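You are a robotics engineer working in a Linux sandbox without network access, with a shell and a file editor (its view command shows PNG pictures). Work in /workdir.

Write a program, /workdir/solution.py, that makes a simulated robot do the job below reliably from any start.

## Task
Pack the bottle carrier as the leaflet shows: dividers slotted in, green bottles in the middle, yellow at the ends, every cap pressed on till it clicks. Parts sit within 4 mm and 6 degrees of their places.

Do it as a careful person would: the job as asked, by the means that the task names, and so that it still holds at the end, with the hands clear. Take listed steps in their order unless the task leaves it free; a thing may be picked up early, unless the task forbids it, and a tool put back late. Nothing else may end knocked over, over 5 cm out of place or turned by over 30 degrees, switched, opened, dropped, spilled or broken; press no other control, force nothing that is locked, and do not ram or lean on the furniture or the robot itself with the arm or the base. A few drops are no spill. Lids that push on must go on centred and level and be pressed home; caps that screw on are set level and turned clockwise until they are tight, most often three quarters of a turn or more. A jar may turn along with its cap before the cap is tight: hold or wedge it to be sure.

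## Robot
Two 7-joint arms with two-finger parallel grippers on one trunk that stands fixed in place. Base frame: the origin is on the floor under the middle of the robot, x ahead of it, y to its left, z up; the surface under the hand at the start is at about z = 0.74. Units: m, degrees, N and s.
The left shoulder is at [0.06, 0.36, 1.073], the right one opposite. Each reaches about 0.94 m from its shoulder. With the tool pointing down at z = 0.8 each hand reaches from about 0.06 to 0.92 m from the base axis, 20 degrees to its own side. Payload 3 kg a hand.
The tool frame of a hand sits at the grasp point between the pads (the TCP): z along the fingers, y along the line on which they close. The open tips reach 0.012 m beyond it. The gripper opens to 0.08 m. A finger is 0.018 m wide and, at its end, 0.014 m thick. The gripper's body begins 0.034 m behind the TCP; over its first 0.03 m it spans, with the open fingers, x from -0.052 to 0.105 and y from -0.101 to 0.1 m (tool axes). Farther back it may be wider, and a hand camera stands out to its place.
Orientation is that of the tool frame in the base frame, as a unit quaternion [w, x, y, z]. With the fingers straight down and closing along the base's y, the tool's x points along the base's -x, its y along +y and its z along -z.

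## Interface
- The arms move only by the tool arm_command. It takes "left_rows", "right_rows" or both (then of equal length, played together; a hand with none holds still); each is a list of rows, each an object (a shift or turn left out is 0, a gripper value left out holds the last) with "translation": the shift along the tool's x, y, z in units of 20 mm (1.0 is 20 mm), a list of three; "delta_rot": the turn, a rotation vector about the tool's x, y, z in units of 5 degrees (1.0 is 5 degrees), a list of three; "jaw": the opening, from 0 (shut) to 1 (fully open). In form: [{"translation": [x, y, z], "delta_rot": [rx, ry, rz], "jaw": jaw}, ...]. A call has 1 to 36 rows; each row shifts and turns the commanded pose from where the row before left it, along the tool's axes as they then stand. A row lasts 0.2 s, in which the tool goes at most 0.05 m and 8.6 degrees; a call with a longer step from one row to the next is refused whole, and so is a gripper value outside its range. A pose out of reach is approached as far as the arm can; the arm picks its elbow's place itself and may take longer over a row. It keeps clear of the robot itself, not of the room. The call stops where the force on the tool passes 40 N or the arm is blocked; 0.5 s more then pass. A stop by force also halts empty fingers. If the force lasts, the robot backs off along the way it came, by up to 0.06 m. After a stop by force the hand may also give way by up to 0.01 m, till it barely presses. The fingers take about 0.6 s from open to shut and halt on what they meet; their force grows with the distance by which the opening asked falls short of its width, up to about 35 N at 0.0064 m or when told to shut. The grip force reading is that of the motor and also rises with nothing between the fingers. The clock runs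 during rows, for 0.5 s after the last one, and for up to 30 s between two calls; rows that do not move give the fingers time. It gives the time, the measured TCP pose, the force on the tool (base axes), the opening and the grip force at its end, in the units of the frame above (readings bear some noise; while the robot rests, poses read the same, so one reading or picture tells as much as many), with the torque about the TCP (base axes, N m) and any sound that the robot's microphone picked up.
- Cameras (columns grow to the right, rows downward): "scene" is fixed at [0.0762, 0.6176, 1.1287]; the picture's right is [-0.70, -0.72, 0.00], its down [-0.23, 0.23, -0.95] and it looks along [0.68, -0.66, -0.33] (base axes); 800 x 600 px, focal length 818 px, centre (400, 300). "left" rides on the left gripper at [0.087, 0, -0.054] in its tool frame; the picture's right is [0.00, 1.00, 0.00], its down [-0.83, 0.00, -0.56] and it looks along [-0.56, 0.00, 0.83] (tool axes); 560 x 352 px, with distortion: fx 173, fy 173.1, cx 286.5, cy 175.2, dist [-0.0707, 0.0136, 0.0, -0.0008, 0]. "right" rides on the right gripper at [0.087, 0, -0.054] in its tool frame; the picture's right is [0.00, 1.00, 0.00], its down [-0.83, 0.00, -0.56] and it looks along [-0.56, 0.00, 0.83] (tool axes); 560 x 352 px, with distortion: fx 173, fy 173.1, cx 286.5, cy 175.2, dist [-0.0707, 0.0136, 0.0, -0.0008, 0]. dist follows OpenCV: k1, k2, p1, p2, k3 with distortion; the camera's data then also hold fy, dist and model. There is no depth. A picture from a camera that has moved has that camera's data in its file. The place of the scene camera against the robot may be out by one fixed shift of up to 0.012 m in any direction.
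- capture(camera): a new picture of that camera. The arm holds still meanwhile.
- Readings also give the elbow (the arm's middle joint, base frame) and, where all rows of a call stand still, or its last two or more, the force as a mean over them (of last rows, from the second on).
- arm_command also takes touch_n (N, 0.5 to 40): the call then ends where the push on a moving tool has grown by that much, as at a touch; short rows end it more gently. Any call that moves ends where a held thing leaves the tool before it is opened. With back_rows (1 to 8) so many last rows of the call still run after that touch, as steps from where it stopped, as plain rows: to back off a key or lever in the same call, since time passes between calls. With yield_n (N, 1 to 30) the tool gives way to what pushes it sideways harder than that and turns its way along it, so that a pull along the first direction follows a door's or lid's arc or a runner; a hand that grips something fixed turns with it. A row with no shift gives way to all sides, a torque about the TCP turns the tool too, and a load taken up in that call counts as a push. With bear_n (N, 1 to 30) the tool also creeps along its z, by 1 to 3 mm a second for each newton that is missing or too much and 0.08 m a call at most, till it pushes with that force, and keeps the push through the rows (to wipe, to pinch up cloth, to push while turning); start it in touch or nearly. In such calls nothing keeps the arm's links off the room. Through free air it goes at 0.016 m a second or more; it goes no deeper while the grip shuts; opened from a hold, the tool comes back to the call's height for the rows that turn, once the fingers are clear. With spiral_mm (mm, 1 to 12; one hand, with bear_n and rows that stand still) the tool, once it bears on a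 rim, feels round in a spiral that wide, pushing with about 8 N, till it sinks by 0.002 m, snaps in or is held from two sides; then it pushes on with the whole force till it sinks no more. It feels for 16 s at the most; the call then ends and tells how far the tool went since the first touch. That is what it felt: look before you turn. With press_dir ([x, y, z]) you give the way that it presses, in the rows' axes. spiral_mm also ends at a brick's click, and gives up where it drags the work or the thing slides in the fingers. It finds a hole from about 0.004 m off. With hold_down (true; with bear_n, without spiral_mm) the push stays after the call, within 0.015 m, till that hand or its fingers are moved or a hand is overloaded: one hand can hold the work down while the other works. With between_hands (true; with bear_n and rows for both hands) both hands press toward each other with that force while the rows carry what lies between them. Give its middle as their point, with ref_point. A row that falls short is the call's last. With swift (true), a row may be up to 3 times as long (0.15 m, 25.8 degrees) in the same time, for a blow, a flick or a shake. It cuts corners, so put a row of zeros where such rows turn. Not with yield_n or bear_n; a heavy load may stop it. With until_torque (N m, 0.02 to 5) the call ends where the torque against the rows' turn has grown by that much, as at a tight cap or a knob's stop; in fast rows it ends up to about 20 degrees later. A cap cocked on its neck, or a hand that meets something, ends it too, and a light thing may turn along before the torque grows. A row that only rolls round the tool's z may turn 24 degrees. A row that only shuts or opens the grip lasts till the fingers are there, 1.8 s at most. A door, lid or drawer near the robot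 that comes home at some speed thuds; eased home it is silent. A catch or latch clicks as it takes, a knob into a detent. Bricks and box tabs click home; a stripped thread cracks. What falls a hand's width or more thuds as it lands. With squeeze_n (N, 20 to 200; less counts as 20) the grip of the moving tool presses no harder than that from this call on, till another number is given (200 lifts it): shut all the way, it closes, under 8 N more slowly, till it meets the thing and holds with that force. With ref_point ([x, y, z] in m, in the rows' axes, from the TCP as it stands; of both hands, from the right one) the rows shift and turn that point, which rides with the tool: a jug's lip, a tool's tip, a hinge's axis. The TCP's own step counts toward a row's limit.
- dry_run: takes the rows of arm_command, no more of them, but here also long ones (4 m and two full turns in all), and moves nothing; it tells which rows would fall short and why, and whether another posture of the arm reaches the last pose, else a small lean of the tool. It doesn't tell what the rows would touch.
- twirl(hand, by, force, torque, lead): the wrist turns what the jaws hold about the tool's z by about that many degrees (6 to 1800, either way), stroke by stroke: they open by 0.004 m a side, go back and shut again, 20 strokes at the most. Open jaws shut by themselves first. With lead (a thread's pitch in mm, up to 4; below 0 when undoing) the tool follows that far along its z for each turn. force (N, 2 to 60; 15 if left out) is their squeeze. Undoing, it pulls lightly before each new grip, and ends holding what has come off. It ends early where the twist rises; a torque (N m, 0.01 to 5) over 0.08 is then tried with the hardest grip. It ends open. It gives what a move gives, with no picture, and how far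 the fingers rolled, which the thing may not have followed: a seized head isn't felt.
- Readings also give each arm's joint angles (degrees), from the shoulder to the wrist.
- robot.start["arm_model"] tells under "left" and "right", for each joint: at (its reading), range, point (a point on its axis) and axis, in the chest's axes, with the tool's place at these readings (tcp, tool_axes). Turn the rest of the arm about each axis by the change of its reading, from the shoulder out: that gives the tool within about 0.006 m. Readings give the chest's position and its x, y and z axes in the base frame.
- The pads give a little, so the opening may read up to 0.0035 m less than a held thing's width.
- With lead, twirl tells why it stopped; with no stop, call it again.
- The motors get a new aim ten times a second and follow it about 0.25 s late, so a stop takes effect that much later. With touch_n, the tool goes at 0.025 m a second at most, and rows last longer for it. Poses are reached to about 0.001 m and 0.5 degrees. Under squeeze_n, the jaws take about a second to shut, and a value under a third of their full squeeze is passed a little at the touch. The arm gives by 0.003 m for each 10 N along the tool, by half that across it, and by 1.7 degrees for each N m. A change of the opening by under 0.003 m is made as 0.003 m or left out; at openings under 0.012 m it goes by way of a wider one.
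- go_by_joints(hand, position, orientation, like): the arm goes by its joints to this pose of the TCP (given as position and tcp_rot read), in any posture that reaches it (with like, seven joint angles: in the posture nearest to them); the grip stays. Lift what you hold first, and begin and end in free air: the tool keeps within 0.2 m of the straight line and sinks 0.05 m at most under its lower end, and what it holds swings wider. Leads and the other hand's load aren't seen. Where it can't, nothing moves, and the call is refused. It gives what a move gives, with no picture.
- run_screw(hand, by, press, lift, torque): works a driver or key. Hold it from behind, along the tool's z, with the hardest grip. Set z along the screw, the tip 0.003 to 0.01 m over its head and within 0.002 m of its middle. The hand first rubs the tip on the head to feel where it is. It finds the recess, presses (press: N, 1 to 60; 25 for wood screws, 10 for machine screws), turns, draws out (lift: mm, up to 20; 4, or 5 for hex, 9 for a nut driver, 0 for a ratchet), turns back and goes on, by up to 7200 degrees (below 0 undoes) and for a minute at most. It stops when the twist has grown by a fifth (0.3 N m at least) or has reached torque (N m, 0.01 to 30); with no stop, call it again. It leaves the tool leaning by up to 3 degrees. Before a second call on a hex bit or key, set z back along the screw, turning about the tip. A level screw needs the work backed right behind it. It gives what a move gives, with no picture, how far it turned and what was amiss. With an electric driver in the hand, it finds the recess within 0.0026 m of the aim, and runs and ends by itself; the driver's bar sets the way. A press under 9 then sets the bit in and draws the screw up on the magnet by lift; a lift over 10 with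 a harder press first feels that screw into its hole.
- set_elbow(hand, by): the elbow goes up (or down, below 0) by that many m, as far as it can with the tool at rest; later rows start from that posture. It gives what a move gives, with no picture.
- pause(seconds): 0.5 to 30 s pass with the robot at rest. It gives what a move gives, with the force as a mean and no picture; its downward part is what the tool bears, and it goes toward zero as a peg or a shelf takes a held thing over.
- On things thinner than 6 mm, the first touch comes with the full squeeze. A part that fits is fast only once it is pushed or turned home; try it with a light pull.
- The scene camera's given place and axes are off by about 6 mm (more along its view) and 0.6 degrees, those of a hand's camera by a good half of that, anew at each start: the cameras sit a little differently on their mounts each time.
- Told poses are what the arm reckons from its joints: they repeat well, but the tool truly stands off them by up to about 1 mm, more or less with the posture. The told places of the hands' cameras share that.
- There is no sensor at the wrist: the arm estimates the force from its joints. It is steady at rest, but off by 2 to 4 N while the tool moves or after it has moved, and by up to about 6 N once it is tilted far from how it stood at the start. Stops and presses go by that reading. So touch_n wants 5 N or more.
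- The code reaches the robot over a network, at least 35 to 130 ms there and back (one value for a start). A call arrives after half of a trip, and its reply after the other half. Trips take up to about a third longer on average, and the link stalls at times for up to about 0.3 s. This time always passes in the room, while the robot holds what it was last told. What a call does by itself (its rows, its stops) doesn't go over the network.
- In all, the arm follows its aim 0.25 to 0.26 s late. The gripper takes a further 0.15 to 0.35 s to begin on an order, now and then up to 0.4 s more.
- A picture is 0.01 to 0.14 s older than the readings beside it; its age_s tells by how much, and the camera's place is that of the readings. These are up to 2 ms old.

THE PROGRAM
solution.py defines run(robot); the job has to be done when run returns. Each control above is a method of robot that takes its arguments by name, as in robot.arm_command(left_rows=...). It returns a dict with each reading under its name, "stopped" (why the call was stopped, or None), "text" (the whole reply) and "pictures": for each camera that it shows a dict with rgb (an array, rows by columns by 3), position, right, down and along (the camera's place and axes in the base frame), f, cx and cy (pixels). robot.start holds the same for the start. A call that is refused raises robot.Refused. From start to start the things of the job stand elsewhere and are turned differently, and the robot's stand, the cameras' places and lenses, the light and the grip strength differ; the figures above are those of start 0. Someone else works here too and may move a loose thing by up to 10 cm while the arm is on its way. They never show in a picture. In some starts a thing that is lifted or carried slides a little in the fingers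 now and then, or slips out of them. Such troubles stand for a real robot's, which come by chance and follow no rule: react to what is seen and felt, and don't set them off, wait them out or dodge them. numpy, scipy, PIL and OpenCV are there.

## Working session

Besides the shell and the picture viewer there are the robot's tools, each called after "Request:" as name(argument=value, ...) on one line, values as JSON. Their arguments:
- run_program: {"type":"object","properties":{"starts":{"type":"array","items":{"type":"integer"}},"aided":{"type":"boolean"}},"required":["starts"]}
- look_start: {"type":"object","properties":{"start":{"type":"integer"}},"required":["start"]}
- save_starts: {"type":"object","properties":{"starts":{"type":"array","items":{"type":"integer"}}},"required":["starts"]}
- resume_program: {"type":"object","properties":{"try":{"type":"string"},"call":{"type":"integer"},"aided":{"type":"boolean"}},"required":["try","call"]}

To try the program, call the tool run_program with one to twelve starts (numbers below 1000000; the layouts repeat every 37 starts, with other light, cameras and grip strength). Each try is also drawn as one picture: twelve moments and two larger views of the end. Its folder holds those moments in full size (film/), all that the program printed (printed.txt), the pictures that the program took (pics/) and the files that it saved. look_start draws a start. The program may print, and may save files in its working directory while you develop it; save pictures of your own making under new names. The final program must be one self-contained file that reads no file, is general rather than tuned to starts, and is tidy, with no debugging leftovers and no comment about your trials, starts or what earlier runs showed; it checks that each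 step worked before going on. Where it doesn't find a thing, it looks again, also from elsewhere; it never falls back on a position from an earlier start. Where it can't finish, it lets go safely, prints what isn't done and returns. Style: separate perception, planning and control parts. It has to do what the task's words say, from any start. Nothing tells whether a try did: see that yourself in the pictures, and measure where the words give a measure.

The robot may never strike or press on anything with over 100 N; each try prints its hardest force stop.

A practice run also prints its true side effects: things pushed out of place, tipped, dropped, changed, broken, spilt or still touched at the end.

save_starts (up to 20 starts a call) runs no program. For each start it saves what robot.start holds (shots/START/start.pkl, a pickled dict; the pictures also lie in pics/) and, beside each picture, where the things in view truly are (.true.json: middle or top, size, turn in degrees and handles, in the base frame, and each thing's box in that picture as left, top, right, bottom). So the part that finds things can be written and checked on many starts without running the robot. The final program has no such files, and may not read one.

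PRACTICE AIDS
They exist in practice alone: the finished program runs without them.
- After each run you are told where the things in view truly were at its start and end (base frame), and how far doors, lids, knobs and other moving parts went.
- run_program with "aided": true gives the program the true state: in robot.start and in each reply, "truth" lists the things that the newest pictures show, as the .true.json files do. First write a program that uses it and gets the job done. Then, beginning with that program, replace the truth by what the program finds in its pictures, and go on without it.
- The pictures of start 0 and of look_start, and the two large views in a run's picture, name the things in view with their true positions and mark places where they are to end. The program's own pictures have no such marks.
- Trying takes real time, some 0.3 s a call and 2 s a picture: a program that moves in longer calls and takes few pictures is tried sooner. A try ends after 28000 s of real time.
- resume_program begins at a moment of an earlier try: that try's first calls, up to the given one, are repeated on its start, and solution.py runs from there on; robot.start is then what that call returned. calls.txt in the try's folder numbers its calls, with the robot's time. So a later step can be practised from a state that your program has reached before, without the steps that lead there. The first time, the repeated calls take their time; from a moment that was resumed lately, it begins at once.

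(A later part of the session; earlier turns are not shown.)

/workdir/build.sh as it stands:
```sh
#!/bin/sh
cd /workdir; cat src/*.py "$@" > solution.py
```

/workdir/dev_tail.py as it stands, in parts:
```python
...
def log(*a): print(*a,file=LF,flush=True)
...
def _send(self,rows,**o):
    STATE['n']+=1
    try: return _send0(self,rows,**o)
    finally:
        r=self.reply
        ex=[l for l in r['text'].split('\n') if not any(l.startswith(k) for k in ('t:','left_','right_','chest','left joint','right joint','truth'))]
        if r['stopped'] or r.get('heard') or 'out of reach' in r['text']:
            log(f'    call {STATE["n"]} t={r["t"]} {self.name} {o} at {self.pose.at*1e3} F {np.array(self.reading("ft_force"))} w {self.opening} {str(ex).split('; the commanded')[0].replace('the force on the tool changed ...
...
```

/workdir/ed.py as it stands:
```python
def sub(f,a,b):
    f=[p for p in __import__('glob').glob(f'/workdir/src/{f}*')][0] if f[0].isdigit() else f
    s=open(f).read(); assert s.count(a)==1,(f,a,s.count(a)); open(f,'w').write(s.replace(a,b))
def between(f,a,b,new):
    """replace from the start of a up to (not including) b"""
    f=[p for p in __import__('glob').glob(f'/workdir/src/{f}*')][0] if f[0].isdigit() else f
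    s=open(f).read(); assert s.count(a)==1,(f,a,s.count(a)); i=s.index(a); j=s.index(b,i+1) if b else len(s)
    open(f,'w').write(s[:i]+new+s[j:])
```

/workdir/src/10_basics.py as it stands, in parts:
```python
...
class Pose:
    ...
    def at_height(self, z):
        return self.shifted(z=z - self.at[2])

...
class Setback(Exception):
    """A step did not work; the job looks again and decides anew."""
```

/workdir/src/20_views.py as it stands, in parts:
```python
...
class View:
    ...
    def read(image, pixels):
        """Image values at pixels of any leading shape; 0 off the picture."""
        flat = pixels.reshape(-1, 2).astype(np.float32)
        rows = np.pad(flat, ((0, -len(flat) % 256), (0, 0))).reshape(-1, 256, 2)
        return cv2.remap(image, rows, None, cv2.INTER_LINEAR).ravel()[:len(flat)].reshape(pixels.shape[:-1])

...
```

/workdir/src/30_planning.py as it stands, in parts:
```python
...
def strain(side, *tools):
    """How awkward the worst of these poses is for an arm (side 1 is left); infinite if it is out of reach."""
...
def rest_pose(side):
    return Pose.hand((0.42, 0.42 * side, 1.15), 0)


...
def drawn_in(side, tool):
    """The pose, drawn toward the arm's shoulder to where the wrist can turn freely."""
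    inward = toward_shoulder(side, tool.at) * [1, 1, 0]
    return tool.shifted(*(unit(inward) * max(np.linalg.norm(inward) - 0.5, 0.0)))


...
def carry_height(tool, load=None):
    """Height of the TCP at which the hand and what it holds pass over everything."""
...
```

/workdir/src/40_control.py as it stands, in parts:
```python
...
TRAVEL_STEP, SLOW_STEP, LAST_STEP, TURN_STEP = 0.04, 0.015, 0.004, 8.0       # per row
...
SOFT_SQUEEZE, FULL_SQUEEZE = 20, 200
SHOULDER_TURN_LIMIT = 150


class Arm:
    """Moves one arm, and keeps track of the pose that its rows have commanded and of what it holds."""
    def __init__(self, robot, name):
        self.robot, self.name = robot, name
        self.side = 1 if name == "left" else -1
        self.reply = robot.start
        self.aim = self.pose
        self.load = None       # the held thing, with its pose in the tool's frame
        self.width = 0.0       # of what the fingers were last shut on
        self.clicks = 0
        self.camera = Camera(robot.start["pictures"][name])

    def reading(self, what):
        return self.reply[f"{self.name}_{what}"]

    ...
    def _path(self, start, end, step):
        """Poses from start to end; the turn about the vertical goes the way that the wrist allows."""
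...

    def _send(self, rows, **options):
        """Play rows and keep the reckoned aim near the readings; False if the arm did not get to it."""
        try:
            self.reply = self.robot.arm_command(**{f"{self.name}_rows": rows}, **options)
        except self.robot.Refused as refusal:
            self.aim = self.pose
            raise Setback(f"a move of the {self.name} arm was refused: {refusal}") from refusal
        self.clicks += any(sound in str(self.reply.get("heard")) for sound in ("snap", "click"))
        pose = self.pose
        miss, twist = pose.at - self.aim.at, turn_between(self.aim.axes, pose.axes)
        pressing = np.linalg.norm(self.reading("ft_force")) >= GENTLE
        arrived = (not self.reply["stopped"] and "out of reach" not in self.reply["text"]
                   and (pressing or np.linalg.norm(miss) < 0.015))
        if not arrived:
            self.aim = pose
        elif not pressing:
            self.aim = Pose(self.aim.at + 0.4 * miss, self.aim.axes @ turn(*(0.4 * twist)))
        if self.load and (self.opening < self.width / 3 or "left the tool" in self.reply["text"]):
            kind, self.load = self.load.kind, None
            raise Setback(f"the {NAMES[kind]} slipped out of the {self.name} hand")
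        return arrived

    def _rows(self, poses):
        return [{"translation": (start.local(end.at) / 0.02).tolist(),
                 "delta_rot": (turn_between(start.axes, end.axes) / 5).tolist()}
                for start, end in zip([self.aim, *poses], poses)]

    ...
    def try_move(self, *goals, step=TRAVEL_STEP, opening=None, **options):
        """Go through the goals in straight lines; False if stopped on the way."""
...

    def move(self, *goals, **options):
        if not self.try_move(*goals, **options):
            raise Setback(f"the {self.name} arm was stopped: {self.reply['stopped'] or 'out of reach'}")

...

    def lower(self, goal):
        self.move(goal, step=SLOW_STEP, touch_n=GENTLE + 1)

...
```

Request:
resume_program(try="033_start75", call=273, aided=true)

```text
start 75: the program ran to its end; ended at 591 s after 7 calls; force stops 0; side effects: bc bottle1 is still touched; picture: runs/034_start75/film.png
truly, at the start (base frame, m): long divider middle [0.846, -0.031, 0.773], turned -91.0 degrees; short divider middle [0.744, -0.029, 0.773], turned -91.0 degrees; short divider middle [0.778, -0.03, 0.773], turned -91.0 degrees; short divider middle [0.812, -0.031, 0.773], turned -91.0 degrees; refill bottle middle [0.68, 0.212, 0.809], turned 120.0 degrees; refill bottle middle [0.753, 0.111, 0.809], turned -54.0 degrees; refill bottle middle [0.679, 0.328, 0.809], turned 11.0 degrees; refill bottle middle [0.781, 0.319, 0.809], turned 74.0 degrees; refill bottle middle [0.651, -0.185, 0.809], turned 105.0 degrees; refill bottle middle [0.731, -0.179, 0.809], turned 150.0 degrees; refill bottle middle [0.67, -0.324, 0.809], turned -171.0 degrees; refill bottle middle [0.837, -0.187, 0.809], turned -104.0 degrees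; bottle cap middle [0.418, 0.046, 0.751], turned -67.0 degrees; bottle cap middle [0.527, 0.167, 0.751], turned -153.0 degrees; bottle cap middle [0.541, 0.261, 0.751], turned 128.0 degrees; bottle cap middle [0.416, 0.316, 0.751], turned 46.0 degrees
truly, at the end (base frame, m): long divider middle [0.624, 0.0, 0.772], turned -90.0 degrees; short divider middle [0.625, -0.052, 0.772], turned -180.0 degrees; short divider middle [0.624, 0.052, 0.772], turned 0.0 degrees; short divider middle [0.624, 0.001, 0.772], turned -180.0 degrees; refill bottle middle [0.65, 0.026, 0.813], turned 105.0 degrees; refill bottle middle [0.6, 0.079, 0.972], turned -39.0 degrees; refill bottle middle [0.65, 0.078, 0.813], turned -34.0 degrees; refill bottle middle [0.599, 0.025, 0.813], turned 74.0 degrees; refill bottle middle [0.599, -0.077, 0.813], turned 105.0 degrees; refill bottle middle [0.598, -0.028, 0.813], turned 165.0 degrees; refill bottle middle [0.649, -0.027, 0.813], turned -171.0 degrees; refill bottle middle [0.837, -0.187, 0.809], turned -104.0 degrees; bottle cap middle [0.418, 0.046, 0.751], turned -67.0 degrees; bottle cap middle [0.527, 0.167, 0.751], turned -153.0 degrees; bottle cap middle [0.541, 0.261, 0.751], turned 128.0 degrees; bottle cap middle [0.416, 0.316, 0.751], turned 46.0 degrees
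start 580.1 [ 599.7   78.9 1042. ] -46 [142.4, -36.9, -102.1, 105.3, -38.3, 70.6, 6.4] 0.0205 ['taken']
rest 583.1 [ 419.4  419.9 1150.6] 0 [56.7, -58.5, -46.1, 137.5, -38.0, 90.7, 27.9] 0.0205 []
joints 585.7 [ 419.5  420.3 1150.2] 0 [-8.6, -35.4, -0.8, 140.6, -0.4, 74.7, -8.9] 0.0205 []
moved 589.2 [ 688.1   -0.6 1079.6] 0 [15.8, 34.9, 20.7, 69.3, -11.9, 77.7, 35.8] 0.0205 []
back 591.2 [ 599.9   78.7 1039.9] -45 [1.7, 13.4, 27.8, 107.5, -7.3, 60.8, -12.6] 0.0205 []
[([0.6, 0.079, 0.972], 0)]
```

```bash
cd /workdir && python - <<'E'
from ed import *
sub('40','SHOULDER_TURN_LIMIT = 150\n','SHOULDER_TURN_EMPTY, SHOULDER_TURN_LOADED = 65, 130                          # from which on it is unwound\n')
sub('40','''        self.aim = self.pose
        self.load = None       # the held''','''        self.aim = self.pose
        self.posture = self.reading("joint angles")
        self.load = None       # the held''')
between('40','    def _send(self, rows, **options):','        self.clicks +=','''    def _order(self, control, **arguments):
        """Call a control and keep the reckoned aim near the readings; False if the arm did not get to it."""
        try:
            self.reply = control(**arguments)
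        except self.robot.Refused as refusal:
            self.aim = self.pose
            raise Setback(f"a move of the {self.name} arm was refused: {refusal}") from refusal
''')
sub('40','''    def _rows(self, poses):''','''    def _send(self, rows, **options):
        return self._order(self.robot.arm_command, **{f"{self.name}_rows": rows}, **options)

    def _rows(self, poses):''')
between('40','    def move(self, *goals, **options):','    def lower(self, goal):','''    def move(self, *goals, tries=1, **options):
        """As try_move, but it has to work; further tries are for an arm that has only fallen short."""
        for _ in range(tries):
            if self.try_move(*goals, **options):
                return
            if self.reply["stopped"]:
                break
        raise Setback(f"the {self.name} arm was stopped: {self.reply['stopped'] or 'out of reach'}")

    def rise(self):
        """Go straight up till the hand and its load pass over everything."""
        height = carry_height(self.aim, self.load)
        if self.aim.at[2] < height - 0.003:
            self.move(self.aim.at_height(height), step=SLOW_STEP, tries=12)

    def unwind(self):
        """The shoulder winds up toward its end stop as the arm works; at the rest pose it is turned back."""
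        self.move(rest_pose(self.side), tries=4)
        self._order(self.robot.go_by_joints, hand=self.name, position=self.reading("position"),
                    orientation=self.reading("tcp_rot"), like=self.posture)

    def travel(self, goal, opening=None):
        """Go up, across, and down to the goal, feeling for a touch on the way down."""
        self.rise()
        above = goal.at_height(max(goal.at[2], carry_height(goal, self.load)))
        direct = strain(self.side, *self._path(self.aim, above, TRAVEL_STEP)) < np.inf
        detour = [] if direct else [drawn_in(self.side, pose) for pose in (self.aim, above)]
        arrived = self.try_move(*detour, above, opening=opening)
        if self.reply["stopped"]:
            raise Setback(f"the {self.name} arm was stopped: {self.reply['stopped']}")
        wound = abs(self.reading("joint angles")[0]) > (SHOULDER_TURN_LOADED if self.load else SHOULDER_TURN_EMPTY)
        if wound or not arrived:
            self.unwind()
            self.move(above, opening=opening)
        if goal.at[2] < above.at[2] - 0.001:
            self.lower(goal)

''')
E
cat >> dev_tail.py <<'E'
_unw=Arm.unwind
def _u(self):
    j=self.reading('joint angles')[0]; STATE['n']+=1; _unw(self); log(f'    unwind {self.name} {j} -> {self.reading("joint angles")} load {bool(self.load)} {self.reply["stopped"]}')
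Arm.unwind=_u
E
./build.sh dev_tail.py; sed -n 48,75p src/40_control.py
```

```text
    def _path(self, start, end, step):
        """Poses from start to end; the turn about the vertical goes the way that the wrist allows."""
        first, last = (wrap(pose.yaw, wrist_centre(self.side, pose.at)) for pose in (start, end))
        rest = turn(z=-first) @ start.axes
        lean = turn_between(rest, turn(z=-last) @ end.axes)
        length = np.linalg.norm(end.at - start.at)
        angle = abs(last - first) + np.linalg.norm(lean)
        count = max(1, int(np.ceil(max(length / step, angle / TURN_STEP) - 1e-6)))
        shares = np.linspace(0, 1, count + 1)[1:]
        if length / count > 2 * LAST_STEP:
            shares = np.insert(shares, -1, 1 - LAST_STEP / length)
        return [Pose(start.at + s * (end.at - start.at), turn(z=first + s * (last - first)) @ rest @ turn(*(s * lean)))
                for s in shares]

    def _order(self, control, **arguments):
        """Call a control and keep the reckoned aim near the readings; False if the arm did not get to it."""
        try:
            self.reply = control(**arguments)
        except self.robot.Refused as refusal:
            self.aim = self.pose
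            raise Setback(f"a move of the {self.name} arm was refused: {refusal}") from refusal
        self.clicks += any(sound in str(self.reply.get("heard")) for sound in ("snap", "click"))
        pose = self.pose
        miss, twist = pose.at - self.aim.at, turn_between(self.aim.axes, pose.axes)
        pressing = np.linalg.norm(self.reading("ft_force")) >= GENTLE
        arrived = (not self.reply["stopped"] and "out of reach" not in self.reply["text"]
                   and (pressing or np.linalg.norm(miss) < 0.015))
```

Request:
run_program(starts=[74,75,77,78,79,80], aided=true)

```text
start 74: the program ran to its end; ended at 1090 s after 547 calls; force stops 0; side effects: none; picture: runs/035_start74/film.png
truly, at the start (base frame, m): long divider middle [0.889, -0.022, 0.773], turned -88.0 degrees; short divider middle [0.787, -0.025, 0.773], turned -88.0 degrees; short divider middle [0.821, -0.024, 0.773], turned -88.0 degrees; short divider middle [0.855, -0.023, 0.773], turned -88.0 degrees; refill bottle middle [0.718, 0.195, 0.809], turned -72.0 degrees; refill bottle middle [0.831, 0.123, 0.809], turned -29.0 degrees; refill bottle middle [0.685, 0.331, 0.809], turned -15.0 degrees; refill bottle middle [0.792, 0.323, 0.809], turned 79.0 degrees; refill bottle middle [0.74, -0.178, 0.809], turned 96.0 degrees; refill bottle middle [0.847, -0.209, 0.809], turned 169.0 degrees; refill bottle middle [0.689, -0.317, 0.809], turned -164.0 degrees; refill bottle middle [0.803, -0.325, 0.809], turned -103.0 degrees; bottle cap middle [0.588, 0.014, 0.751], turned 177.0 degrees; bottle cap middle [0.549, 0.226, 0.751], turned 131.0 degrees; bottle cap middle [0.572, 0.167, 0.751], turned -39.0 degrees; bottle cap middle [0.584, 0.365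, 0.751], turned -23.0 degrees
truly, at the end (base frame, m): long divider middle [0.656, 0.001, 0.772], turned -90.0 degrees; short divider middle [0.656, -0.052, 0.772], turned 180.0 degrees; short divider middle [0.656, 0.052, 0.772], turned 0.0 degrees; short divider middle [0.656, 0.0, 0.772], turned -180.0 degrees; refill bottle middle [0.682, 0.028, 0.813], turned -72.0 degrees; refill bottle middle [0.63, 0.079, 0.813], turned 106.0 degrees; refill bottle middle [0.682, 0.079, 0.813], turned -30.0 degrees; refill bottle middle [0.63, 0.027, 0.813], turned 79.0 degrees; refill bottle middle [0.681, -0.078, 0.813], turned 111.0 degrees; refill bottle middle [0.68, -0.027, 0.813], turned -161.0 degrees; refill bottle middle [0.629, -0.025, 0.813], turned -134.0 degrees; refill bottle middle [0.63, -0.077, 0.813], turned -103.0 degrees; bottle cap middle [0.63, 0.027, 0.877], turned 162.0 degrees; bottle cap middle [0.63, 0.079, 0.877], turned 146.0 degrees; bottle cap middle [0.682, 0.028, 0.877], turned -10.0 degrees; bottle cap middle [0.682, 0.079, 0.877], turned -23.0 degrees
!! call 51 look 23 in take: the cap is not where it was
Looking again: the cap is not where it was.
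The carrier is packed.
calls 547 looks 113

start 75: the program ran to its end; ended at 999 s after 522 calls; force stops 0; side effects: none; picture: runs/035_start75/film.png
truly, at the start (base frame, m): long divider middle [0.846, -0.031, 0.773], turned -91.0 degrees; short divider middle [0.744, -0.029, 0.773], turned -91.0 degrees; short divider middle [0.778, -0.03, 0.773], turned -91.0 degrees; short divider middle [0.812, -0.031, 0.773], turned -91.0 degrees; refill bottle middle [0.68, 0.212, 0.809], turned 120.0 degrees; refill bottle middle [0.753, 0.111, 0.809], turned -54.0 degrees; refill bottle middle [0.679, 0.328, 0.809], turned 11.0 degrees; refill bottle middle [0.781, 0.319, 0.809], turned 74.0 degrees; refill bottle middle [0.651, -0.185, 0.809], turned 105.0 degrees; refill bottle middle [0.731, -0.179, 0.809], turned 150.0 degrees; refill bottle middle [0.67, -0.324, 0.809], turned -171.0 degrees; refill bottle middle [0.837, -0.187, 0.809], turned -104.0 degrees; bottle cap middle [0.418, 0.046, 0.751], turned -67.0 degrees; bottle cap middle [0.527, 0.167, 0.751], turned -153.0 degrees; bottle cap middle [0.541, 0.261, 0.751], turned 128.0 degrees; bottle cap middle [0.416, 0.316, 0.751], turned 46.0 degrees
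truly, at the end (base frame, m): long divider middle [0.624, 0.0, 0.772], turned -90.0 degrees; short divider middle [0.624, -0.052, 0.772], turned 0.0 degrees; short divider middle [0.624, 0.052, 0.772], turned -1.0 degrees; short divider middle [0.624, 0.0, 0.772], turned 180.0 degrees; refill bottle middle [0.65, 0.027, 0.813], turned 121.0 degrees; refill bottle middle [0.598, 0.079, 0.813], turned -40.0 degrees; refill bottle middle [0.65, 0.079, 0.813], turned -19.0 degrees; refill bottle middle [0.598, 0.028, 0.813], turned 74.0 degrees; refill bottle middle [0.65, -0.077, 0.813], turned 104.0 degrees; refill bottle middle [0.597, -0.028, 0.813], turned 164.0 degrees; refill bottle middle [0.649, -0.026, 0.813], turned -171.0 degrees; refill bottle middle [0.597, -0.079, 0.813], turned -73.0 degrees; bottle cap middle [0.598, 0.028, 0.877], turned -21.0 degrees; bottle cap middle [0.65, 0.027, 0.877], turned -124.0 degrees; bottle cap middle [0.65, 0.079, 0.877], turned 144.0 degrees; bottle cap middle [0.598, 0.079, 0.877], turned 46.0 degrees
!! call 50 look 23 in take: the cap is not where it was
Looking again: the cap is not where it was.
The carrier is packed.
calls 522 looks 106

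start 77: the program ran to its end; ended at 960 s after 475 calls; force stops 0; side effects: none; picture: runs/035_start77/film.png
truly, at the start (base frame, m): long divider middle [0.846, 0.002, 0.773], turned -87.0 degrees; short divider middle [0.744, -0.004, 0.773], turned -87.0 degrees; short divider middle [0.778, -0.002, 0.773], turned -87.0 degrees; short divider middle [0.812, 0.0, 0.773], turned -87.0 degrees; refill bottle middle [0.774, 0.119, 0.809], turned -117.0 degrees; refill bottle middle [0.735, 0.203, 0.809], turned -52.0 degrees; refill bottle middle [0.644, 0.324, 0.809], turned 23.0 degrees; refill bottle middle [0.811, 0.283, 0.809], turned 49.0 degrees; refill bottle middle [0.628, -0.192, 0.809], turned 113.0 degrees; refill bottle middle [0.824, -0.15, 0.809], turned 166.0 degrees; refill bottle middle [0.655, -0.286, 0.809], turned -153.0 degrees; refill bottle middle [0.815, -0.245, 0.809], turned -151.0 degrees; bottle cap middle [0.66, 0.192, 0.751], turned 41.0 degrees; bottle cap middle [0.551, 0.213, 0.751], turned 110.0 degrees; bottle cap middle [0.442, 0.247, 0.751], turned -123.0 degrees; bottle cap middle [0.625, 0.254, 0.751], turned 103.0 degrees
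truly, at the end (base frame, m): long divider middle [0.624, 0.0, 0.772], turned -91.0 degrees; short divider middle [0.624, -0.052, 0.772], turned 180.0 degrees; short divider middle [0.625, 0.052, 0.772], turned 0.0 degrees; short divider middle [0.624, 0.001, 0.772], turned 0.0 degrees; refill bottle middle [0.6, 0.027, 0.813], turned -117.0 degrees; refill bottle middle [0.65, 0.079, 0.813], turned -52.0 degrees; refill bottle middle [0.598, 0.078, 0.813], turned 23.0 degrees; refill bottle middle [0.65, 0.027, 0.813], turned 48.0 degrees; refill bottle middle [0.649, -0.079, 0.813], turned 127.0 degrees; refill bottle middle [0.597, -0.027, 0.813], turned -165.0 degrees; refill bottle middle [0.651, -0.027, 0.813], turned -108.0 degrees; refill bottle middle [0.597, -0.079, 0.813], turned -166.0 degrees; bottle cap middle [0.65, 0.027, 0.877], turned 86.0 degrees; bottle cap middle [0.65, 0.079, 0.877], turned 35.0 degrees; bottle cap middle [0.598, 0.078, 0.877], turned -108.0 degrees; bottle cap middle [0.6, 0.027, 0.877], turned 118.0 degrees
The carrier is packed.
calls 475 looks 94

start 78: the program ran to its end; ended at 960 s after 492 calls; force stops 0; side effects: none; picture: runs/035_start78/film.png
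truly, at the start (base frame, m): long divider middle [0.841, 0.002, 0.773], turned -66.0 degrees; short divider middle [0.748, -0.038, 0.773], turned -66.0 degrees; short divider middle [0.779, -0.025, 0.773], turned -66.0 degrees; short divider middle [0.81, -0.011, 0.773], turned -66.0 degrees; refill bottle middle [0.609, 0.191, 0.809], turned 99.0 degrees; refill bottle middle [0.707, 0.178, 0.809], turned -19.0 degrees; refill bottle middle [0.656, 0.323, 0.809], turned -20.0 degrees; refill bottle middle [0.823, 0.221, 0.809], turned 54.0 degrees; refill bottle middle [0.634, -0.161, 0.809], turned 93.0 degrees; refill bottle middle [0.723, -0.171, 0.809], turned 150.0 degrees; refill bottle middle [0.667, -0.296, 0.809], turned -143.0 degrees; refill bottle middle [0.843, -0.272, 0.809], turned -135.0 degrees; bottle cap middle [0.467, 0.073, 0.751], turned -153.0 degrees; bottle cap middle [0.546, 0.223, 0.751], turned 64.0 degrees; bottle cap middle [0.491, 0.256, 0.751], turned 112.0 degrees; bottle cap middle [0.552, 0.352, 0.751], turned -20.0 degrees
truly, at the end (base frame, m): long divider middle [0.626, 0.001, 0.772], turned -90.0 degrees; short divider middle [0.626, -0.052, 0.772], turned 0.0 degrees; short divider middle [0.626, 0.053, 0.772], turned -1.0 degrees; short divider middle [0.626, 0.0, 0.772], turned 180.0 degrees; refill bottle middle [0.601, 0.029, 0.813], turned 83.0 degrees; refill bottle middle [0.601, 0.079, 0.813], turned -48.0 degrees; refill bottle middle [0.652, 0.077, 0.813], turned -23.0 degrees; refill bottle middle [0.652, 0.026, 0.813], turned 27.0 degrees; refill bottle middle [0.652, -0.078, 0.813], turned 92.0 degrees; refill bottle middle [0.652, -0.027, 0.813], turned 180.0 degrees; refill bottle middle [0.6, -0.026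, 0.813], turned -144.0 degrees; refill bottle middle [0.601, -0.077, 0.813], turned -105.0 degrees; bottle cap middle [0.652, 0.026, 0.877], turned -168.0 degrees; bottle cap middle [0.601, 0.079, 0.877], turned 79.0 degrees; bottle cap middle [0.652, 0.077, 0.877], turned 36.0 degrees; bottle cap middle [0.601, 0.029, 0.877], turned -23.0 degrees
!! call 355 look 76 in take: the cap is not where it was
Looking again: the cap is not where it was.
The carrier is packed.
calls 492 looks 102

start 79: the program ran to its end; ended at 1031 s after 527 calls; force stops 0; side effects: none; picture: runs/035_start79/film.png
truly, at the start (base frame, m): long divider middle [0.867, -0.002, 0.773], turned -90.0 degrees; short divider middle [0.765, -0.001, 0.773], turned -90.0 degrees; short divider middle [0.799, -0.001, 0.773], turned -90.0 degrees; short divider middle [0.833, -0.002, 0.773], turned -90.0 degrees; refill bottle middle [0.63, 0.163, 0.809], turned 129.0 degrees; refill bottle middle [0.797, 0.118, 0.809], turned -28.0 degrees; refill bottle middle [0.808, 0.204, 0.809], turned -27.0 degrees; refill bottle middle [0.753, 0.294, 0.809], turned 68.0 degrees; refill bottle middle [0.632, -0.157, 0.809], turned 99.0 degrees; refill bottle middle [0.781, -0.137, 0.809], turned 159.0 degrees; refill bottle middle [0.637, -0.328, 0.809], turned -163.0 degrees; refill bottle middle [0.681, -0.248, 0.809], turned -92.0 degrees; bottle cap middle [0.481, 0.029, 0.751], turned -25.0 degrees; bottle cap middle [0.529, 0.106, 0.751], turned -138.0 degrees; bottle cap middle [0.513, 0.182, 0.751], turned 127.0 degrees; bottle cap middle [0.562, 0.396, 0.751], turned 15.0 degrees
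truly, at the end (base frame, m): long divider middle [0.606, -0.001, 0.772], turned -90.0 degrees; short divider middle [0.606, -0.053, 0.772], turned 0.0 degrees; short divider middle [0.607, 0.051, 0.772], turned 0.0 degrees; short divider middle [0.606, -0.001, 0.772], turned 0.0 degrees; refill bottle middle [0.581, 0.027, 0.813], turned 114.0 degrees; refill bottle middle [0.633, 0.078, 0.813], turned -73.0 degrees; refill bottle middle [0.58, 0.078, 0.813], turned -12.0 degrees; refill bottle middle [0.632, 0.026, 0.813], turned 67.0 degrees; refill bottle middle [0.632, -0.08, 0.813], turned 115.0 degrees; refill bottle middle [0.58, -0.027, 0.813], turned 144.0 degrees; refill bottle middle [0.632, -0.028, 0.813], turned -148.0 degrees; refill bottle middle [0.58, -0.08, 0.813], turned -107.0 degrees; bottle cap middle [0.632, 0.026, 0.877], turned -70.0 degrees; bottle cap middle [0.581, 0.027, 0.877], turned 177.0 degrees; bottle cap middle [0.633, 0.078, 0.877], turned 53.0 degrees; bottle cap middle [0.58, 0.078, 0.877], turned 15.0 degrees
!! call 187 look 49 in take: the short divider slipped out of the left hand
Looking again: the short divider slipped out of the left hand.
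The carrier is packed.
calls 527 looks 108

start 80: the program ran to its end; ended at 867 s after 461 calls; force stops 0; side effects: none; picture: runs/035_start80/film.png
truly, at the start (base frame, m): long divider middle [0.835, 0.01, 0.773], turned -89.0 degrees; short divider middle [0.733, 0.008, 0.773], turned -89.0 degrees; short divider middle [0.767, 0.009, 0.773], turned -89.0 degrees; short divider middle [0.801, 0.009, 0.773], turned -89.0 degrees; refill bottle middle [0.753, 0.11, 0.809], turned -86.0 degrees; refill bottle middle [0.703, 0.186, 0.809], turned 125.0 degrees; refill bottle middle [0.692, 0.311, 0.809], turned 37.0 degrees; refill bottle middle [0.788, 0.314, 0.809], turned 4.0 degrees; refill bottle middle [0.659, -0.203, 0.809], turned 126.0 degrees; refill bottle middle [0.836, -0.18, 0.809], turned 111.0 degrees; refill bottle middle [0.758, -0.187, 0.809], turned 175.0 degrees; refill bottle middle [0.782, -0.317, 0.809], turned -114.0 degrees; bottle cap middle [0.492, 0.132, 0.751], turned -151.0 degrees; bottle cap middle [0.564, 0.243, 0.751], turned 39.0 degrees; bottle cap middle [0.565, 0.149, 0.751], turned -171.0 degrees; bottle cap middle [0.476, 0.28, 0.751], turned 123.0 degrees
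truly, at the end (base frame, m): long divider middle [0.624, -0.018, 0.772], turned -90.0 degrees; short divider middle [0.625, -0.07, 0.772], turned -180.0 degrees; short divider middle [0.624, 0.034, 0.772], turned 180.0 degrees; short divider middle [0.624, -0.018, 0.772], turned -180.0 degrees; refill bottle middle [0.65, 0.009, 0.813], turned -70.0 degrees; refill bottle middle [0.65, 0.06, 0.813], turned 125.0 degrees; refill bottle middle [0.597, 0.06, 0.813], turned 37.0 degrees; refill bottle middle [0.598, 0.008, 0.813], turned -41.0 degrees; refill bottle middle [0.599, -0.097, 0.813], turned 126.0 degrees; refill bottle middle [0.651, -0.044, 0.813], turned 141.0 degrees; refill bottle middle [0.6, -0.045, 0.813], turned -155.0 degrees; refill bottle middle [0.65, -0.096, 0.813], turned -115.0 degrees; bottle cap middle [0.598, 0.008, 0.877], turned -135.0 degrees; bottle cap middle [0.597, 0.06, 0.877], turned 54.0 degrees; bottle cap middle [0.65, 0.009, 0.877], turned -141.0 degrees; bottle cap middle [0.65, 0.06, 0.877], turned 138.0 degrees
The carrier is packed.
calls 461 looks 91
```

```bash
cd /workdir && cat > a4.py <<'E'
"""near misses per try"""
import sys,glob,re
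for d in sorted(sum((glob.glob('runs/'+a) for a in sys.argv[1:]),[])):
    t=open(d+'/log.txt').read()
    blocks=re.split(r'\n(?=\S)',t)
    def tries(name,pat): return ''.join(str(min(9,len(re.findall(pat,b)))) for b in blocks if b.startswith(name))
    cars=[tuple(map(float,m)) for m in re.findall(r'carrier_in .*\] \[ *([-\d.]+) +([-\d.]+) *\]',t)]
    print(d[5:],'ins',tries('insert','measure_held'),'cap',tries('put_cap_on','locate_neck'),'press',tries('press_home','push '),'clear',t.count('\nclear_away'),'unw',t.count('unwind'),t.count('load True'),'short',t.count('out of reach,'),'lost',len(re.findall(r'carrier_in.*None',t)),
      'moved %.0f'%(((cars[0][0]-cars[-1][0])**2+(cars[0][1]-cars[-1][1])**2)**.5),'Fmax',max(float(m) for m in re.findall(r'grip .* F ([\d.]+)',t)))
E
python a4.py '033*' '035*'; grep -h unwind runs/035*/log.txt | awk '{print $3,$NF,$(NF-1)}' | tr '\n' ';'
```

```text
033_start12 ins 111111111111 cap 11111111 press 11111111 clear 1 unw 0 0 short 0 lost 1 moved 0 Fmax 32.4
033_start18 ins 111111111111 cap 11111111 press 11111111 clear 1 unw 0 0 short 0 lost 2 moved 37 Fmax 33.7
033_start19 ins 111111111111 cap 11111111 press 11111111 clear 2 unw 0 0 short 0 lost 0 moved 1 Fmax 37.8
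033_start74 ins 111111111110 cap  press  clear 3 unw 0 0 short 6 lost 0 moved 36 Fmax 39.3
033_start75 ins 111111111100000 cap  press  clear 1 unw 0 0 short 10 lost 5 moved 17 Fmax 34.4
033_start76 ins 111111111111 cap 11111111 press 11111111 clear 1 unw 0 0 short 0 lost 1 moved 1 Fmax 37.3
035_start74 ins 111111111111 cap 21131111 press 11111111 clear 4 unw 2 0 short 0 lost 2 moved 36 Fmax 39.8
035_start75 ins 111111111111 cap 11112221 press 11111111 clear 2 unw 2 0 short 0 lost 1 moved 19 Fmax 34.4
035_start77 ins 111111111111 cap 11111111 press 11111111 clear 1 unw 1 0 short 0 lost 2 moved 18 Fmax 29.8
035_start78 ins 111111111111 cap 11111111 press 11111111 clear 0 unw 1 0 short 0 lost 2 moved 16 Fmax 43.7
035_start79 ins 111111111111 cap 11111111 press 11111111 clear 3 unw 0 0 short 0 lost 1 moved 36 Fmax 30.7
035_start80 ins 111111111111 cap 11111121 press 11111111 clear 0 unw 0 0 short 0 lost 1 moved 26 Fmax 30.5
106.6 None False;82.6 None False;112.2 None False;71.1 None False;79.2 None False;73.5 None False;
```

Request:
run_program(starts=[81,82,83,84,85,87], aided=true)

```text
start 81: the program ran to its end; ended at 970 s after 479 calls; force stops 0; side effects: none; picture: runs/036_start81/film.png
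truly, at the start (base frame, m): long divider middle [0.85, -0.018, 0.773], turned -99.0 degrees; short divider middle [0.749, -0.002, 0.773], turned -99.0 degrees; short divider middle [0.783, -0.007, 0.773], turned -99.0 degrees; short divider middle [0.817, -0.012, 0.773], turned -99.0 degrees; refill bottle middle [0.634, 0.2, 0.809], turned -125.0 degrees; refill bottle middle [0.803, 0.161, 0.809], turned 66.0 degrees; refill bottle middle [0.687, 0.275, 0.809], turned 9.0 degrees; refill bottle middle [0.759, 0.298, 0.809], turned 67.0 degrees; refill bottle middle [0.74, -0.116, 0.809], turned 93.0 degrees; refill bottle middle [0.65, -0.169, 0.809], turned 146.0 degrees; refill bottle middle [0.643, -0.272, 0.809], turned 155.0 degrees; refill bottle middle [0.817, -0.177, 0.809], turned -147.0 degrees; bottle cap middle [0.472, 0.116, 0.751], turned 23.0 degrees; bottle cap middle [0.52, 0.05, 0.751], turned 170.0 degrees; bottle cap middle [0.401, 0.202, 0.751], turned 74.0 degrees; bottle cap middle [0.441, 0.319, 0.751], turned -56.0 degrees
truly, at the end (base frame, m): long divider middle [0.624, -0.001, 0.772], turned -89.0 degrees; short divider middle [0.625, -0.053, 0.772], turned -180.0 degrees; short divider middle [0.624, 0.051, 0.772], turned 1.0 degrees; short divider middle [0.625, 0.0, 0.772], turned -179.0 degrees; refill bottle middle [0.649, 0.025, 0.813], turned -139.0 degrees; refill bottle middle [0.597, 0.076, 0.813], turned 37.0 degrees; refill bottle middle [0.649, 0.078, 0.813], turned 10.0 degrees; refill bottle middle [0.599, 0.024, 0.813], turned 68.0 degrees; refill bottle middle [0.599, -0.08, 0.813], turned 109.0 degrees; refill bottle middle [0.599, -0.027, 0.813], turned 147.0 degrees; refill bottle middle [0.651, -0.028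, 0.813], turned 140.0 degrees; refill bottle middle [0.652, -0.08, 0.813], turned -117.0 degrees; bottle cap middle [0.649, 0.025, 0.877], turned 24.0 degrees; bottle cap middle [0.599, 0.024, 0.877], turned 127.0 degrees; bottle cap middle [0.649, 0.078, 0.877], turned 106.0 degrees; bottle cap middle [0.597, 0.076, 0.877], turned -54.0 degrees
The carrier is packed.
calls 479 looks 95

start 82: the program ran to its end; ended at 955 s after 474 calls; force stops 0; side effects: none; picture: runs/036_start82/film.png
truly, at the start (base frame, m): long divider middle [0.852, -0.05, 0.773], turned -77.0 degrees; short divider middle [0.753, -0.072, 0.773], turned -77.0 degrees; short divider middle [0.786, -0.065, 0.773], turned -77.0 degrees; short divider middle [0.819, -0.057, 0.773], turned -77.0 degrees; refill bottle middle [0.757, 0.106, 0.809], turned -63.0 degrees; refill bottle middle [0.783, 0.187, 0.809], turned -40.0 degrees; refill bottle middle [0.614, 0.316, 0.809], turned 22.0 degrees; refill bottle middle [0.751, 0.336, 0.809], turned 14.0 degrees; refill bottle middle [0.666, -0.176, 0.809], turned 75.0 degrees; refill bottle middle [0.765, -0.203, 0.809], turned 4.0 degrees; refill bottle middle [0.646, -0.316, 0.809], turned -160.0 degrees; refill bottle middle [0.812, -0.313, 0.809], turned -125.0 degrees; bottle cap middle [0.539, 0.004, 0.751], turned -170.0 degrees; bottle cap middle [0.526, 0.129, 0.751], turned 23.0 degrees; bottle cap middle [0.561, 0.239, 0.751], turned -118.0 degrees; bottle cap middle [0.382, 0.321, 0.751], turned -167.0 degrees
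truly, at the end (base frame, m): long divider middle [0.642, 0.0, 0.772], turned -90.0 degrees; short divider middle [0.642, -0.051, 0.772], turned 0.0 degrees; short divider middle [0.642, 0.052, 0.772], turned -180.0 degrees; short divider middle [0.642, 0.001, 0.772], turned 180.0 degrees; refill bottle middle [0.616, 0.026, 0.813], turned -47.0 degrees; refill bottle middle [0.616, 0.079, 0.813], turned -25.0 degrees; refill bottle middle [0.667, 0.079, 0.813], turned 7.0 degrees; refill bottle middle [0.668, 0.027, 0.813], turned -1.0 degrees; refill bottle middle [0.668, -0.078, 0.813], turned 105.0 degrees; refill bottle middle [0.616, -0.026, 0.813], turned 4.0 degrees; refill bottle middle [0.668, -0.027, 0.813], turned -161.0 degrees; refill bottle middle [0.616, -0.078, 0.813], turned -125.0 degrees; bottle cap middle [0.668, 0.027, 0.877], turned -96.0 degrees; bottle cap middle [0.616, 0.026, 0.877], turned 9.0 degrees; bottle cap middle [0.667, 0.079, 0.877], turned -103.0 degrees; bottle cap middle [0.616, 0.079, 0.877], turned 103.0 degrees
The carrier is packed.
calls 474 looks 95

start 83: the program ran to its end; ended at 942 s after 477 calls; force stops 0; side effects: none; picture: runs/036_start83/film.png
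truly, at the start (base frame, m): long divider middle [0.833, 0.049, 0.773], turned -91.0 degrees; short divider middle [0.731, 0.051, 0.773], turned -91.0 degrees; short divider middle [0.765, 0.05, 0.773], turned -91.0 degrees; short divider middle [0.799, 0.05, 0.773], turned -91.0 degrees; refill bottle middle [0.665, 0.198, 0.809], turned -99.0 degrees; refill bottle middle [0.764, 0.191, 0.809], turned -10.0 degrees; refill bottle middle [0.677, 0.287, 0.809], turned -158.0 degrees; refill bottle middle [0.875, 0.266, 0.809], turned 72.0 degrees; refill bottle middle [0.687, -0.213, 0.809], turned 104.0 degrees; refill bottle middle [0.826, -0.166, 0.809], turned 136.0 degrees; refill bottle middle [0.657, -0.285, 0.809], turned -172.0 degrees; refill bottle middle [0.763, -0.289, 0.809], turned -121.0 degrees; bottle cap middle [0.492, 0.086, 0.751], turned -2.0 degrees; bottle cap middle [0.52, 0.156, 0.751], turned 63.0 degrees; bottle cap middle [0.46, 0.224, 0.751], turned -57.0 degrees; bottle cap middle [0.656, 0.367, 0.751], turned -38.0 degrees
truly, at the end (base frame, m): long divider middle [0.643, -0.001, 0.772], turned -91.0 degrees; short divider middle [0.642, -0.053, 0.772], turned -1.0 degrees; short divider middle [0.643, 0.051, 0.772], turned -1.0 degrees; short divider middle [0.642, -0.001, 0.772], turned -1.0 degrees; refill bottle middle [0.617, 0.026, 0.813], turned -100.0 degrees; refill bottle middle [0.618, 0.077, 0.813], turned -41.0 degrees; refill bottle middle [0.668, 0.076, 0.813], turned -158.0 degrees; refill bottle middle [0.669, 0.024, 0.813], turned -63.0 degrees; refill bottle middle [0.668, -0.081, 0.813], turned 134.0 degrees; refill bottle middle [0.615, -0.028, 0.813], turned 166.0 degrees; refill bottle middle [0.669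, -0.029, 0.813], turned -128.0 degrees; refill bottle middle [0.616, -0.079, 0.813], turned -122.0 degrees; bottle cap middle [0.669, 0.024, 0.877], turned -18.0 degrees; bottle cap middle [0.617, 0.026, 0.877], turned 77.0 degrees; bottle cap middle [0.668, 0.076, 0.877], turned -133.0 degrees; bottle cap middle [0.618, 0.077, 0.877], turned -37.0 degrees
The carrier is packed.
calls 477 looks 90

start 84: the program ran to its end; ended at 1003 s after 524 calls; force stops 0; side effects: none; picture: runs/036_start84/film.png
truly, at the start (base frame, m): long divider middle [0.833, 0.003, 0.773], turned -88.0 degrees; short divider middle [0.731, -0.001, 0.773], turned -88.0 degrees; short divider middle [0.765, 0.0, 0.773], turned -88.0 degrees; short divider middle [0.799, 0.001, 0.773], turned -88.0 degrees; refill bottle middle [0.611, 0.173, 0.809], turned -68.0 degrees; refill bottle middle [0.724, 0.203, 0.809], turned -62.0 degrees; refill bottle middle [0.584, 0.311, 0.809], turned -18.0 degrees; refill bottle middle [0.804, 0.317, 0.809], turned 40.0 degrees; refill bottle middle [0.657, -0.194, 0.809], turned 73.0 degrees; refill bottle middle [0.751, -0.103, 0.809], turned 150.0 degrees; refill bottle middle [0.742, -0.204, 0.809], turned -165.0 degrees; refill bottle middle [0.771, -0.289, 0.809], turned -114.0 degrees; bottle cap middle [0.521, 0.042, 0.751], turned -71.0 degrees; bottle cap middle [0.481, 0.227, 0.751], turned 53.0 degrees; bottle cap middle [0.523, 0.291, 0.751], turned 8.0 degrees; bottle cap middle [0.4, 0.292, 0.751], turned 141.0 degrees
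truly, at the end (base frame, m): long divider middle [0.643, 0.0, 0.772], turned -90.0 degrees; short divider middle [0.643, -0.052, 0.772], turned 0.0 degrees; short divider middle [0.643, 0.052, 0.772], turned 0.0 degrees; short divider middle [0.643, 0.0, 0.772], turned 0.0 degrees; refill bottle middle [0.669, 0.027, 0.813], turned -71.0 degrees; refill bottle middle [0.669, 0.079, 0.813], turned -63.0 degrees; refill bottle middle [0.617, 0.079, 0.813], turned -19.0 degrees; refill bottle middle [0.617, 0.026, 0.813], turned 40.0 degrees; refill bottle middle [0.669, -0.078, 0.813], turned 87.0 degrees; refill bottle middle [0.668, -0.026, 0.813], turned 135.0 degrees; refill bottle middle [0.618, -0.027, 0.813], turned -165.0 degrees; refill bottle middle [0.617, -0.079, 0.813], turned -114.0 degrees; bottle cap middle [0.617, 0.026, 0.877], turned -116.0 degrees; bottle cap middle [0.669, 0.079, 0.877], turned 68.0 degrees; bottle cap middle [0.669, 0.027, 0.877], turned 22.0 degrees; bottle cap middle [0.617, 0.079, 0.877], turned 66.0 degrees
!! call 323 look 71 in take: the cap slipped out of the right hand
Looking again: the cap slipped out of the right hand.
!! call 477 look 101 in stand_up: the right arm was stopped: stopped in row 5 (right hand): the arm was blocked (arm near the robot's body); the commanded pose is now the measured one
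Looking again: the right arm was stopped: stopped in row 5 (right hand): the arm was blocked (arm near the robot's body); the commanded pose is now the measured one.
The carrier is packed.
calls 523 looks 115

start 85: the program ran to its end; ended at 829 s after 437 calls; force stops 0; side effects: none; picture: runs/036_start85/film.png
truly, at the start (base frame, m): long divider middle [0.839, 0.094, 0.773], turned -89.0 degrees; short divider middle [0.737, 0.093, 0.773], turned -89.0 degrees; short divider middle [0.771, 0.093, 0.773], turned -89.0 degrees; short divider middle [0.805, 0.094, 0.773], turned -89.0 degrees; refill bottle middle [0.668, 0.305, 0.809], turned -107.0 degrees; refill bottle middle [0.817, 0.302, 0.809], turned -43.0 degrees; refill bottle middle [0.643, 0.398, 0.809], turned 8.0 degrees; refill bottle middle [0.776, 0.43, 0.809], turned 53.0 degrees; refill bottle middle [0.784, -0.001, 0.809], turned 104.0 degrees; refill bottle middle [0.681, -0.1, 0.809], turned 165.0 degrees; refill bottle middle [0.683, -0.208, 0.809], turned -177.0 degrees; refill bottle middle [0.819, -0.184, 0.809], turned -114.0 degrees; bottle cap middle [0.474, 0.151, 0.751], turned -113.0 degrees; bottle cap middle [0.414, 0.174, 0.751], turned 119.0 degrees; bottle cap middle [0.562, 0.266, 0.751], turned -131.0 degrees; bottle cap middle [0.538, 0.428, 0.751], turned -179.0 degrees
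truly, at the end (base frame, m): long divider middle [0.621, 0.099, 0.772], turned -90.0 degrees; short divider middle [0.62, 0.047, 0.772], turned 0.0 degrees; short divider middle [0.621, 0.151, 0.772], turned 0.0 degrees; short divider middle [0.62, 0.098, 0.772], turned 0.0 degrees; refill bottle middle [0.594, 0.126, 0.813], turned -137.0 degrees; refill bottle middle [0.647, 0.176, 0.813], turned -43.0 degrees; refill bottle middle [0.596, 0.178, 0.813], turned -8.0 degrees; refill bottle middle [0.647, 0.127, 0.813], turned 53.0 degrees; refill bottle middle [0.593, 0.021, 0.813], turned -106.0 degrees; refill bottle middle [0.594, 0.073, 0.813], turned 135.0 degrees; refill bottle middle [0.647, 0.072, 0.813], turned -163.0 degrees; refill bottle middle [0.647, 0.022, 0.813], turned -39.0 degrees; bottle cap middle [0.594, 0.126, 0.877], turned -143.0 degrees; bottle cap middle [0.596, 0.178, 0.877], turned 148.0 degrees; bottle cap middle [0.594, 0.073, 0.877], turned -101.0 degrees; bottle cap middle [0.647, 0.176, 0.877], turned 76.0 degrees
The carrier is packed.
calls 437 looks 86

start 87: the program ran to its end; ended at 912 s after 473 calls; force stops 0; side effects: none; picture: runs/036_start87/film.png
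truly, at the start (base frame, m): long divider middle [0.855, -0.093, 0.773], turned -91.0 degrees; short divider middle [0.753, -0.091, 0.773], turned -91.0 degrees; short divider middle [0.787, -0.091, 0.773], turned -91.0 degrees; short divider middle [0.821, -0.092, 0.773], turned -91.0 degrees; refill bottle middle [0.761, 0.064, 0.809], turned -80.0 degrees; refill bottle middle [0.844, 0.104, 0.809], turned -48.0 degrees; refill bottle middle [0.641, 0.12, 0.809], turned 38.0 degrees; refill bottle middle [0.755, 0.278, 0.809], turned 57.0 degrees; refill bottle middle [0.655, -0.257, 0.809], turned 103.0 degrees; refill bottle middle [0.794, -0.214, 0.809], turned 111.0 degrees; refill bottle middle [0.677, -0.369, 0.809], turned -152.0 degrees; refill bottle middle [0.839, -0.337, 0.809], turned -130.0 degrees; bottle cap middle [0.475, 0.083, 0.751], turned -134.0 degrees; bottle cap middle [0.545, 0.068, 0.751], turned -162.0 degrees; bottle cap middle [0.47, 0.207, 0.751], turned -131.0 degrees; bottle cap middle [0.569, 0.333, 0.751], turned -94.0 degrees
truly, at the end (base frame, m): long divider middle [0.662, -0.032, 0.772], turned -90.0 degrees; short divider middle [0.661, -0.084, 0.772], turned 180.0 degrees; short divider middle [0.661, 0.02, 0.772], turned 180.0 degrees; short divider middle [0.662, -0.032, 0.772], turned -180.0 degrees; refill bottle middle [0.688, -0.007, 0.813], turned -50.0 degrees; refill bottle middle [0.636, 0.045, 0.813], turned 178.0 degrees; refill bottle middle [0.688, 0.047, 0.813], turned 8.0 degrees; refill bottle middle [0.636, -0.005, 0.813], turned 43.0 degrees; refill bottle middle [0.687, -0.109, 0.813], turned 103.0 degrees; refill bottle middle [0.687, -0.06, 0.813], turned 95.0 degrees; refill bottle middle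 [0.636, -0.059, 0.813], turned -107.0 degrees; refill bottle middle [0.634, -0.111, 0.813], turned -85.0 degrees; bottle cap middle [0.636, -0.005, 0.877], turned -105.0 degrees; bottle cap middle [0.688, -0.007, 0.877], turned 153.0 degrees; bottle cap middle [0.688, 0.047, 0.877], turned 154.0 degrees; bottle cap middle [0.636, 0.045, 0.877], turned -94.0 degrees
The carrier is packed.
calls 473 looks 94
```

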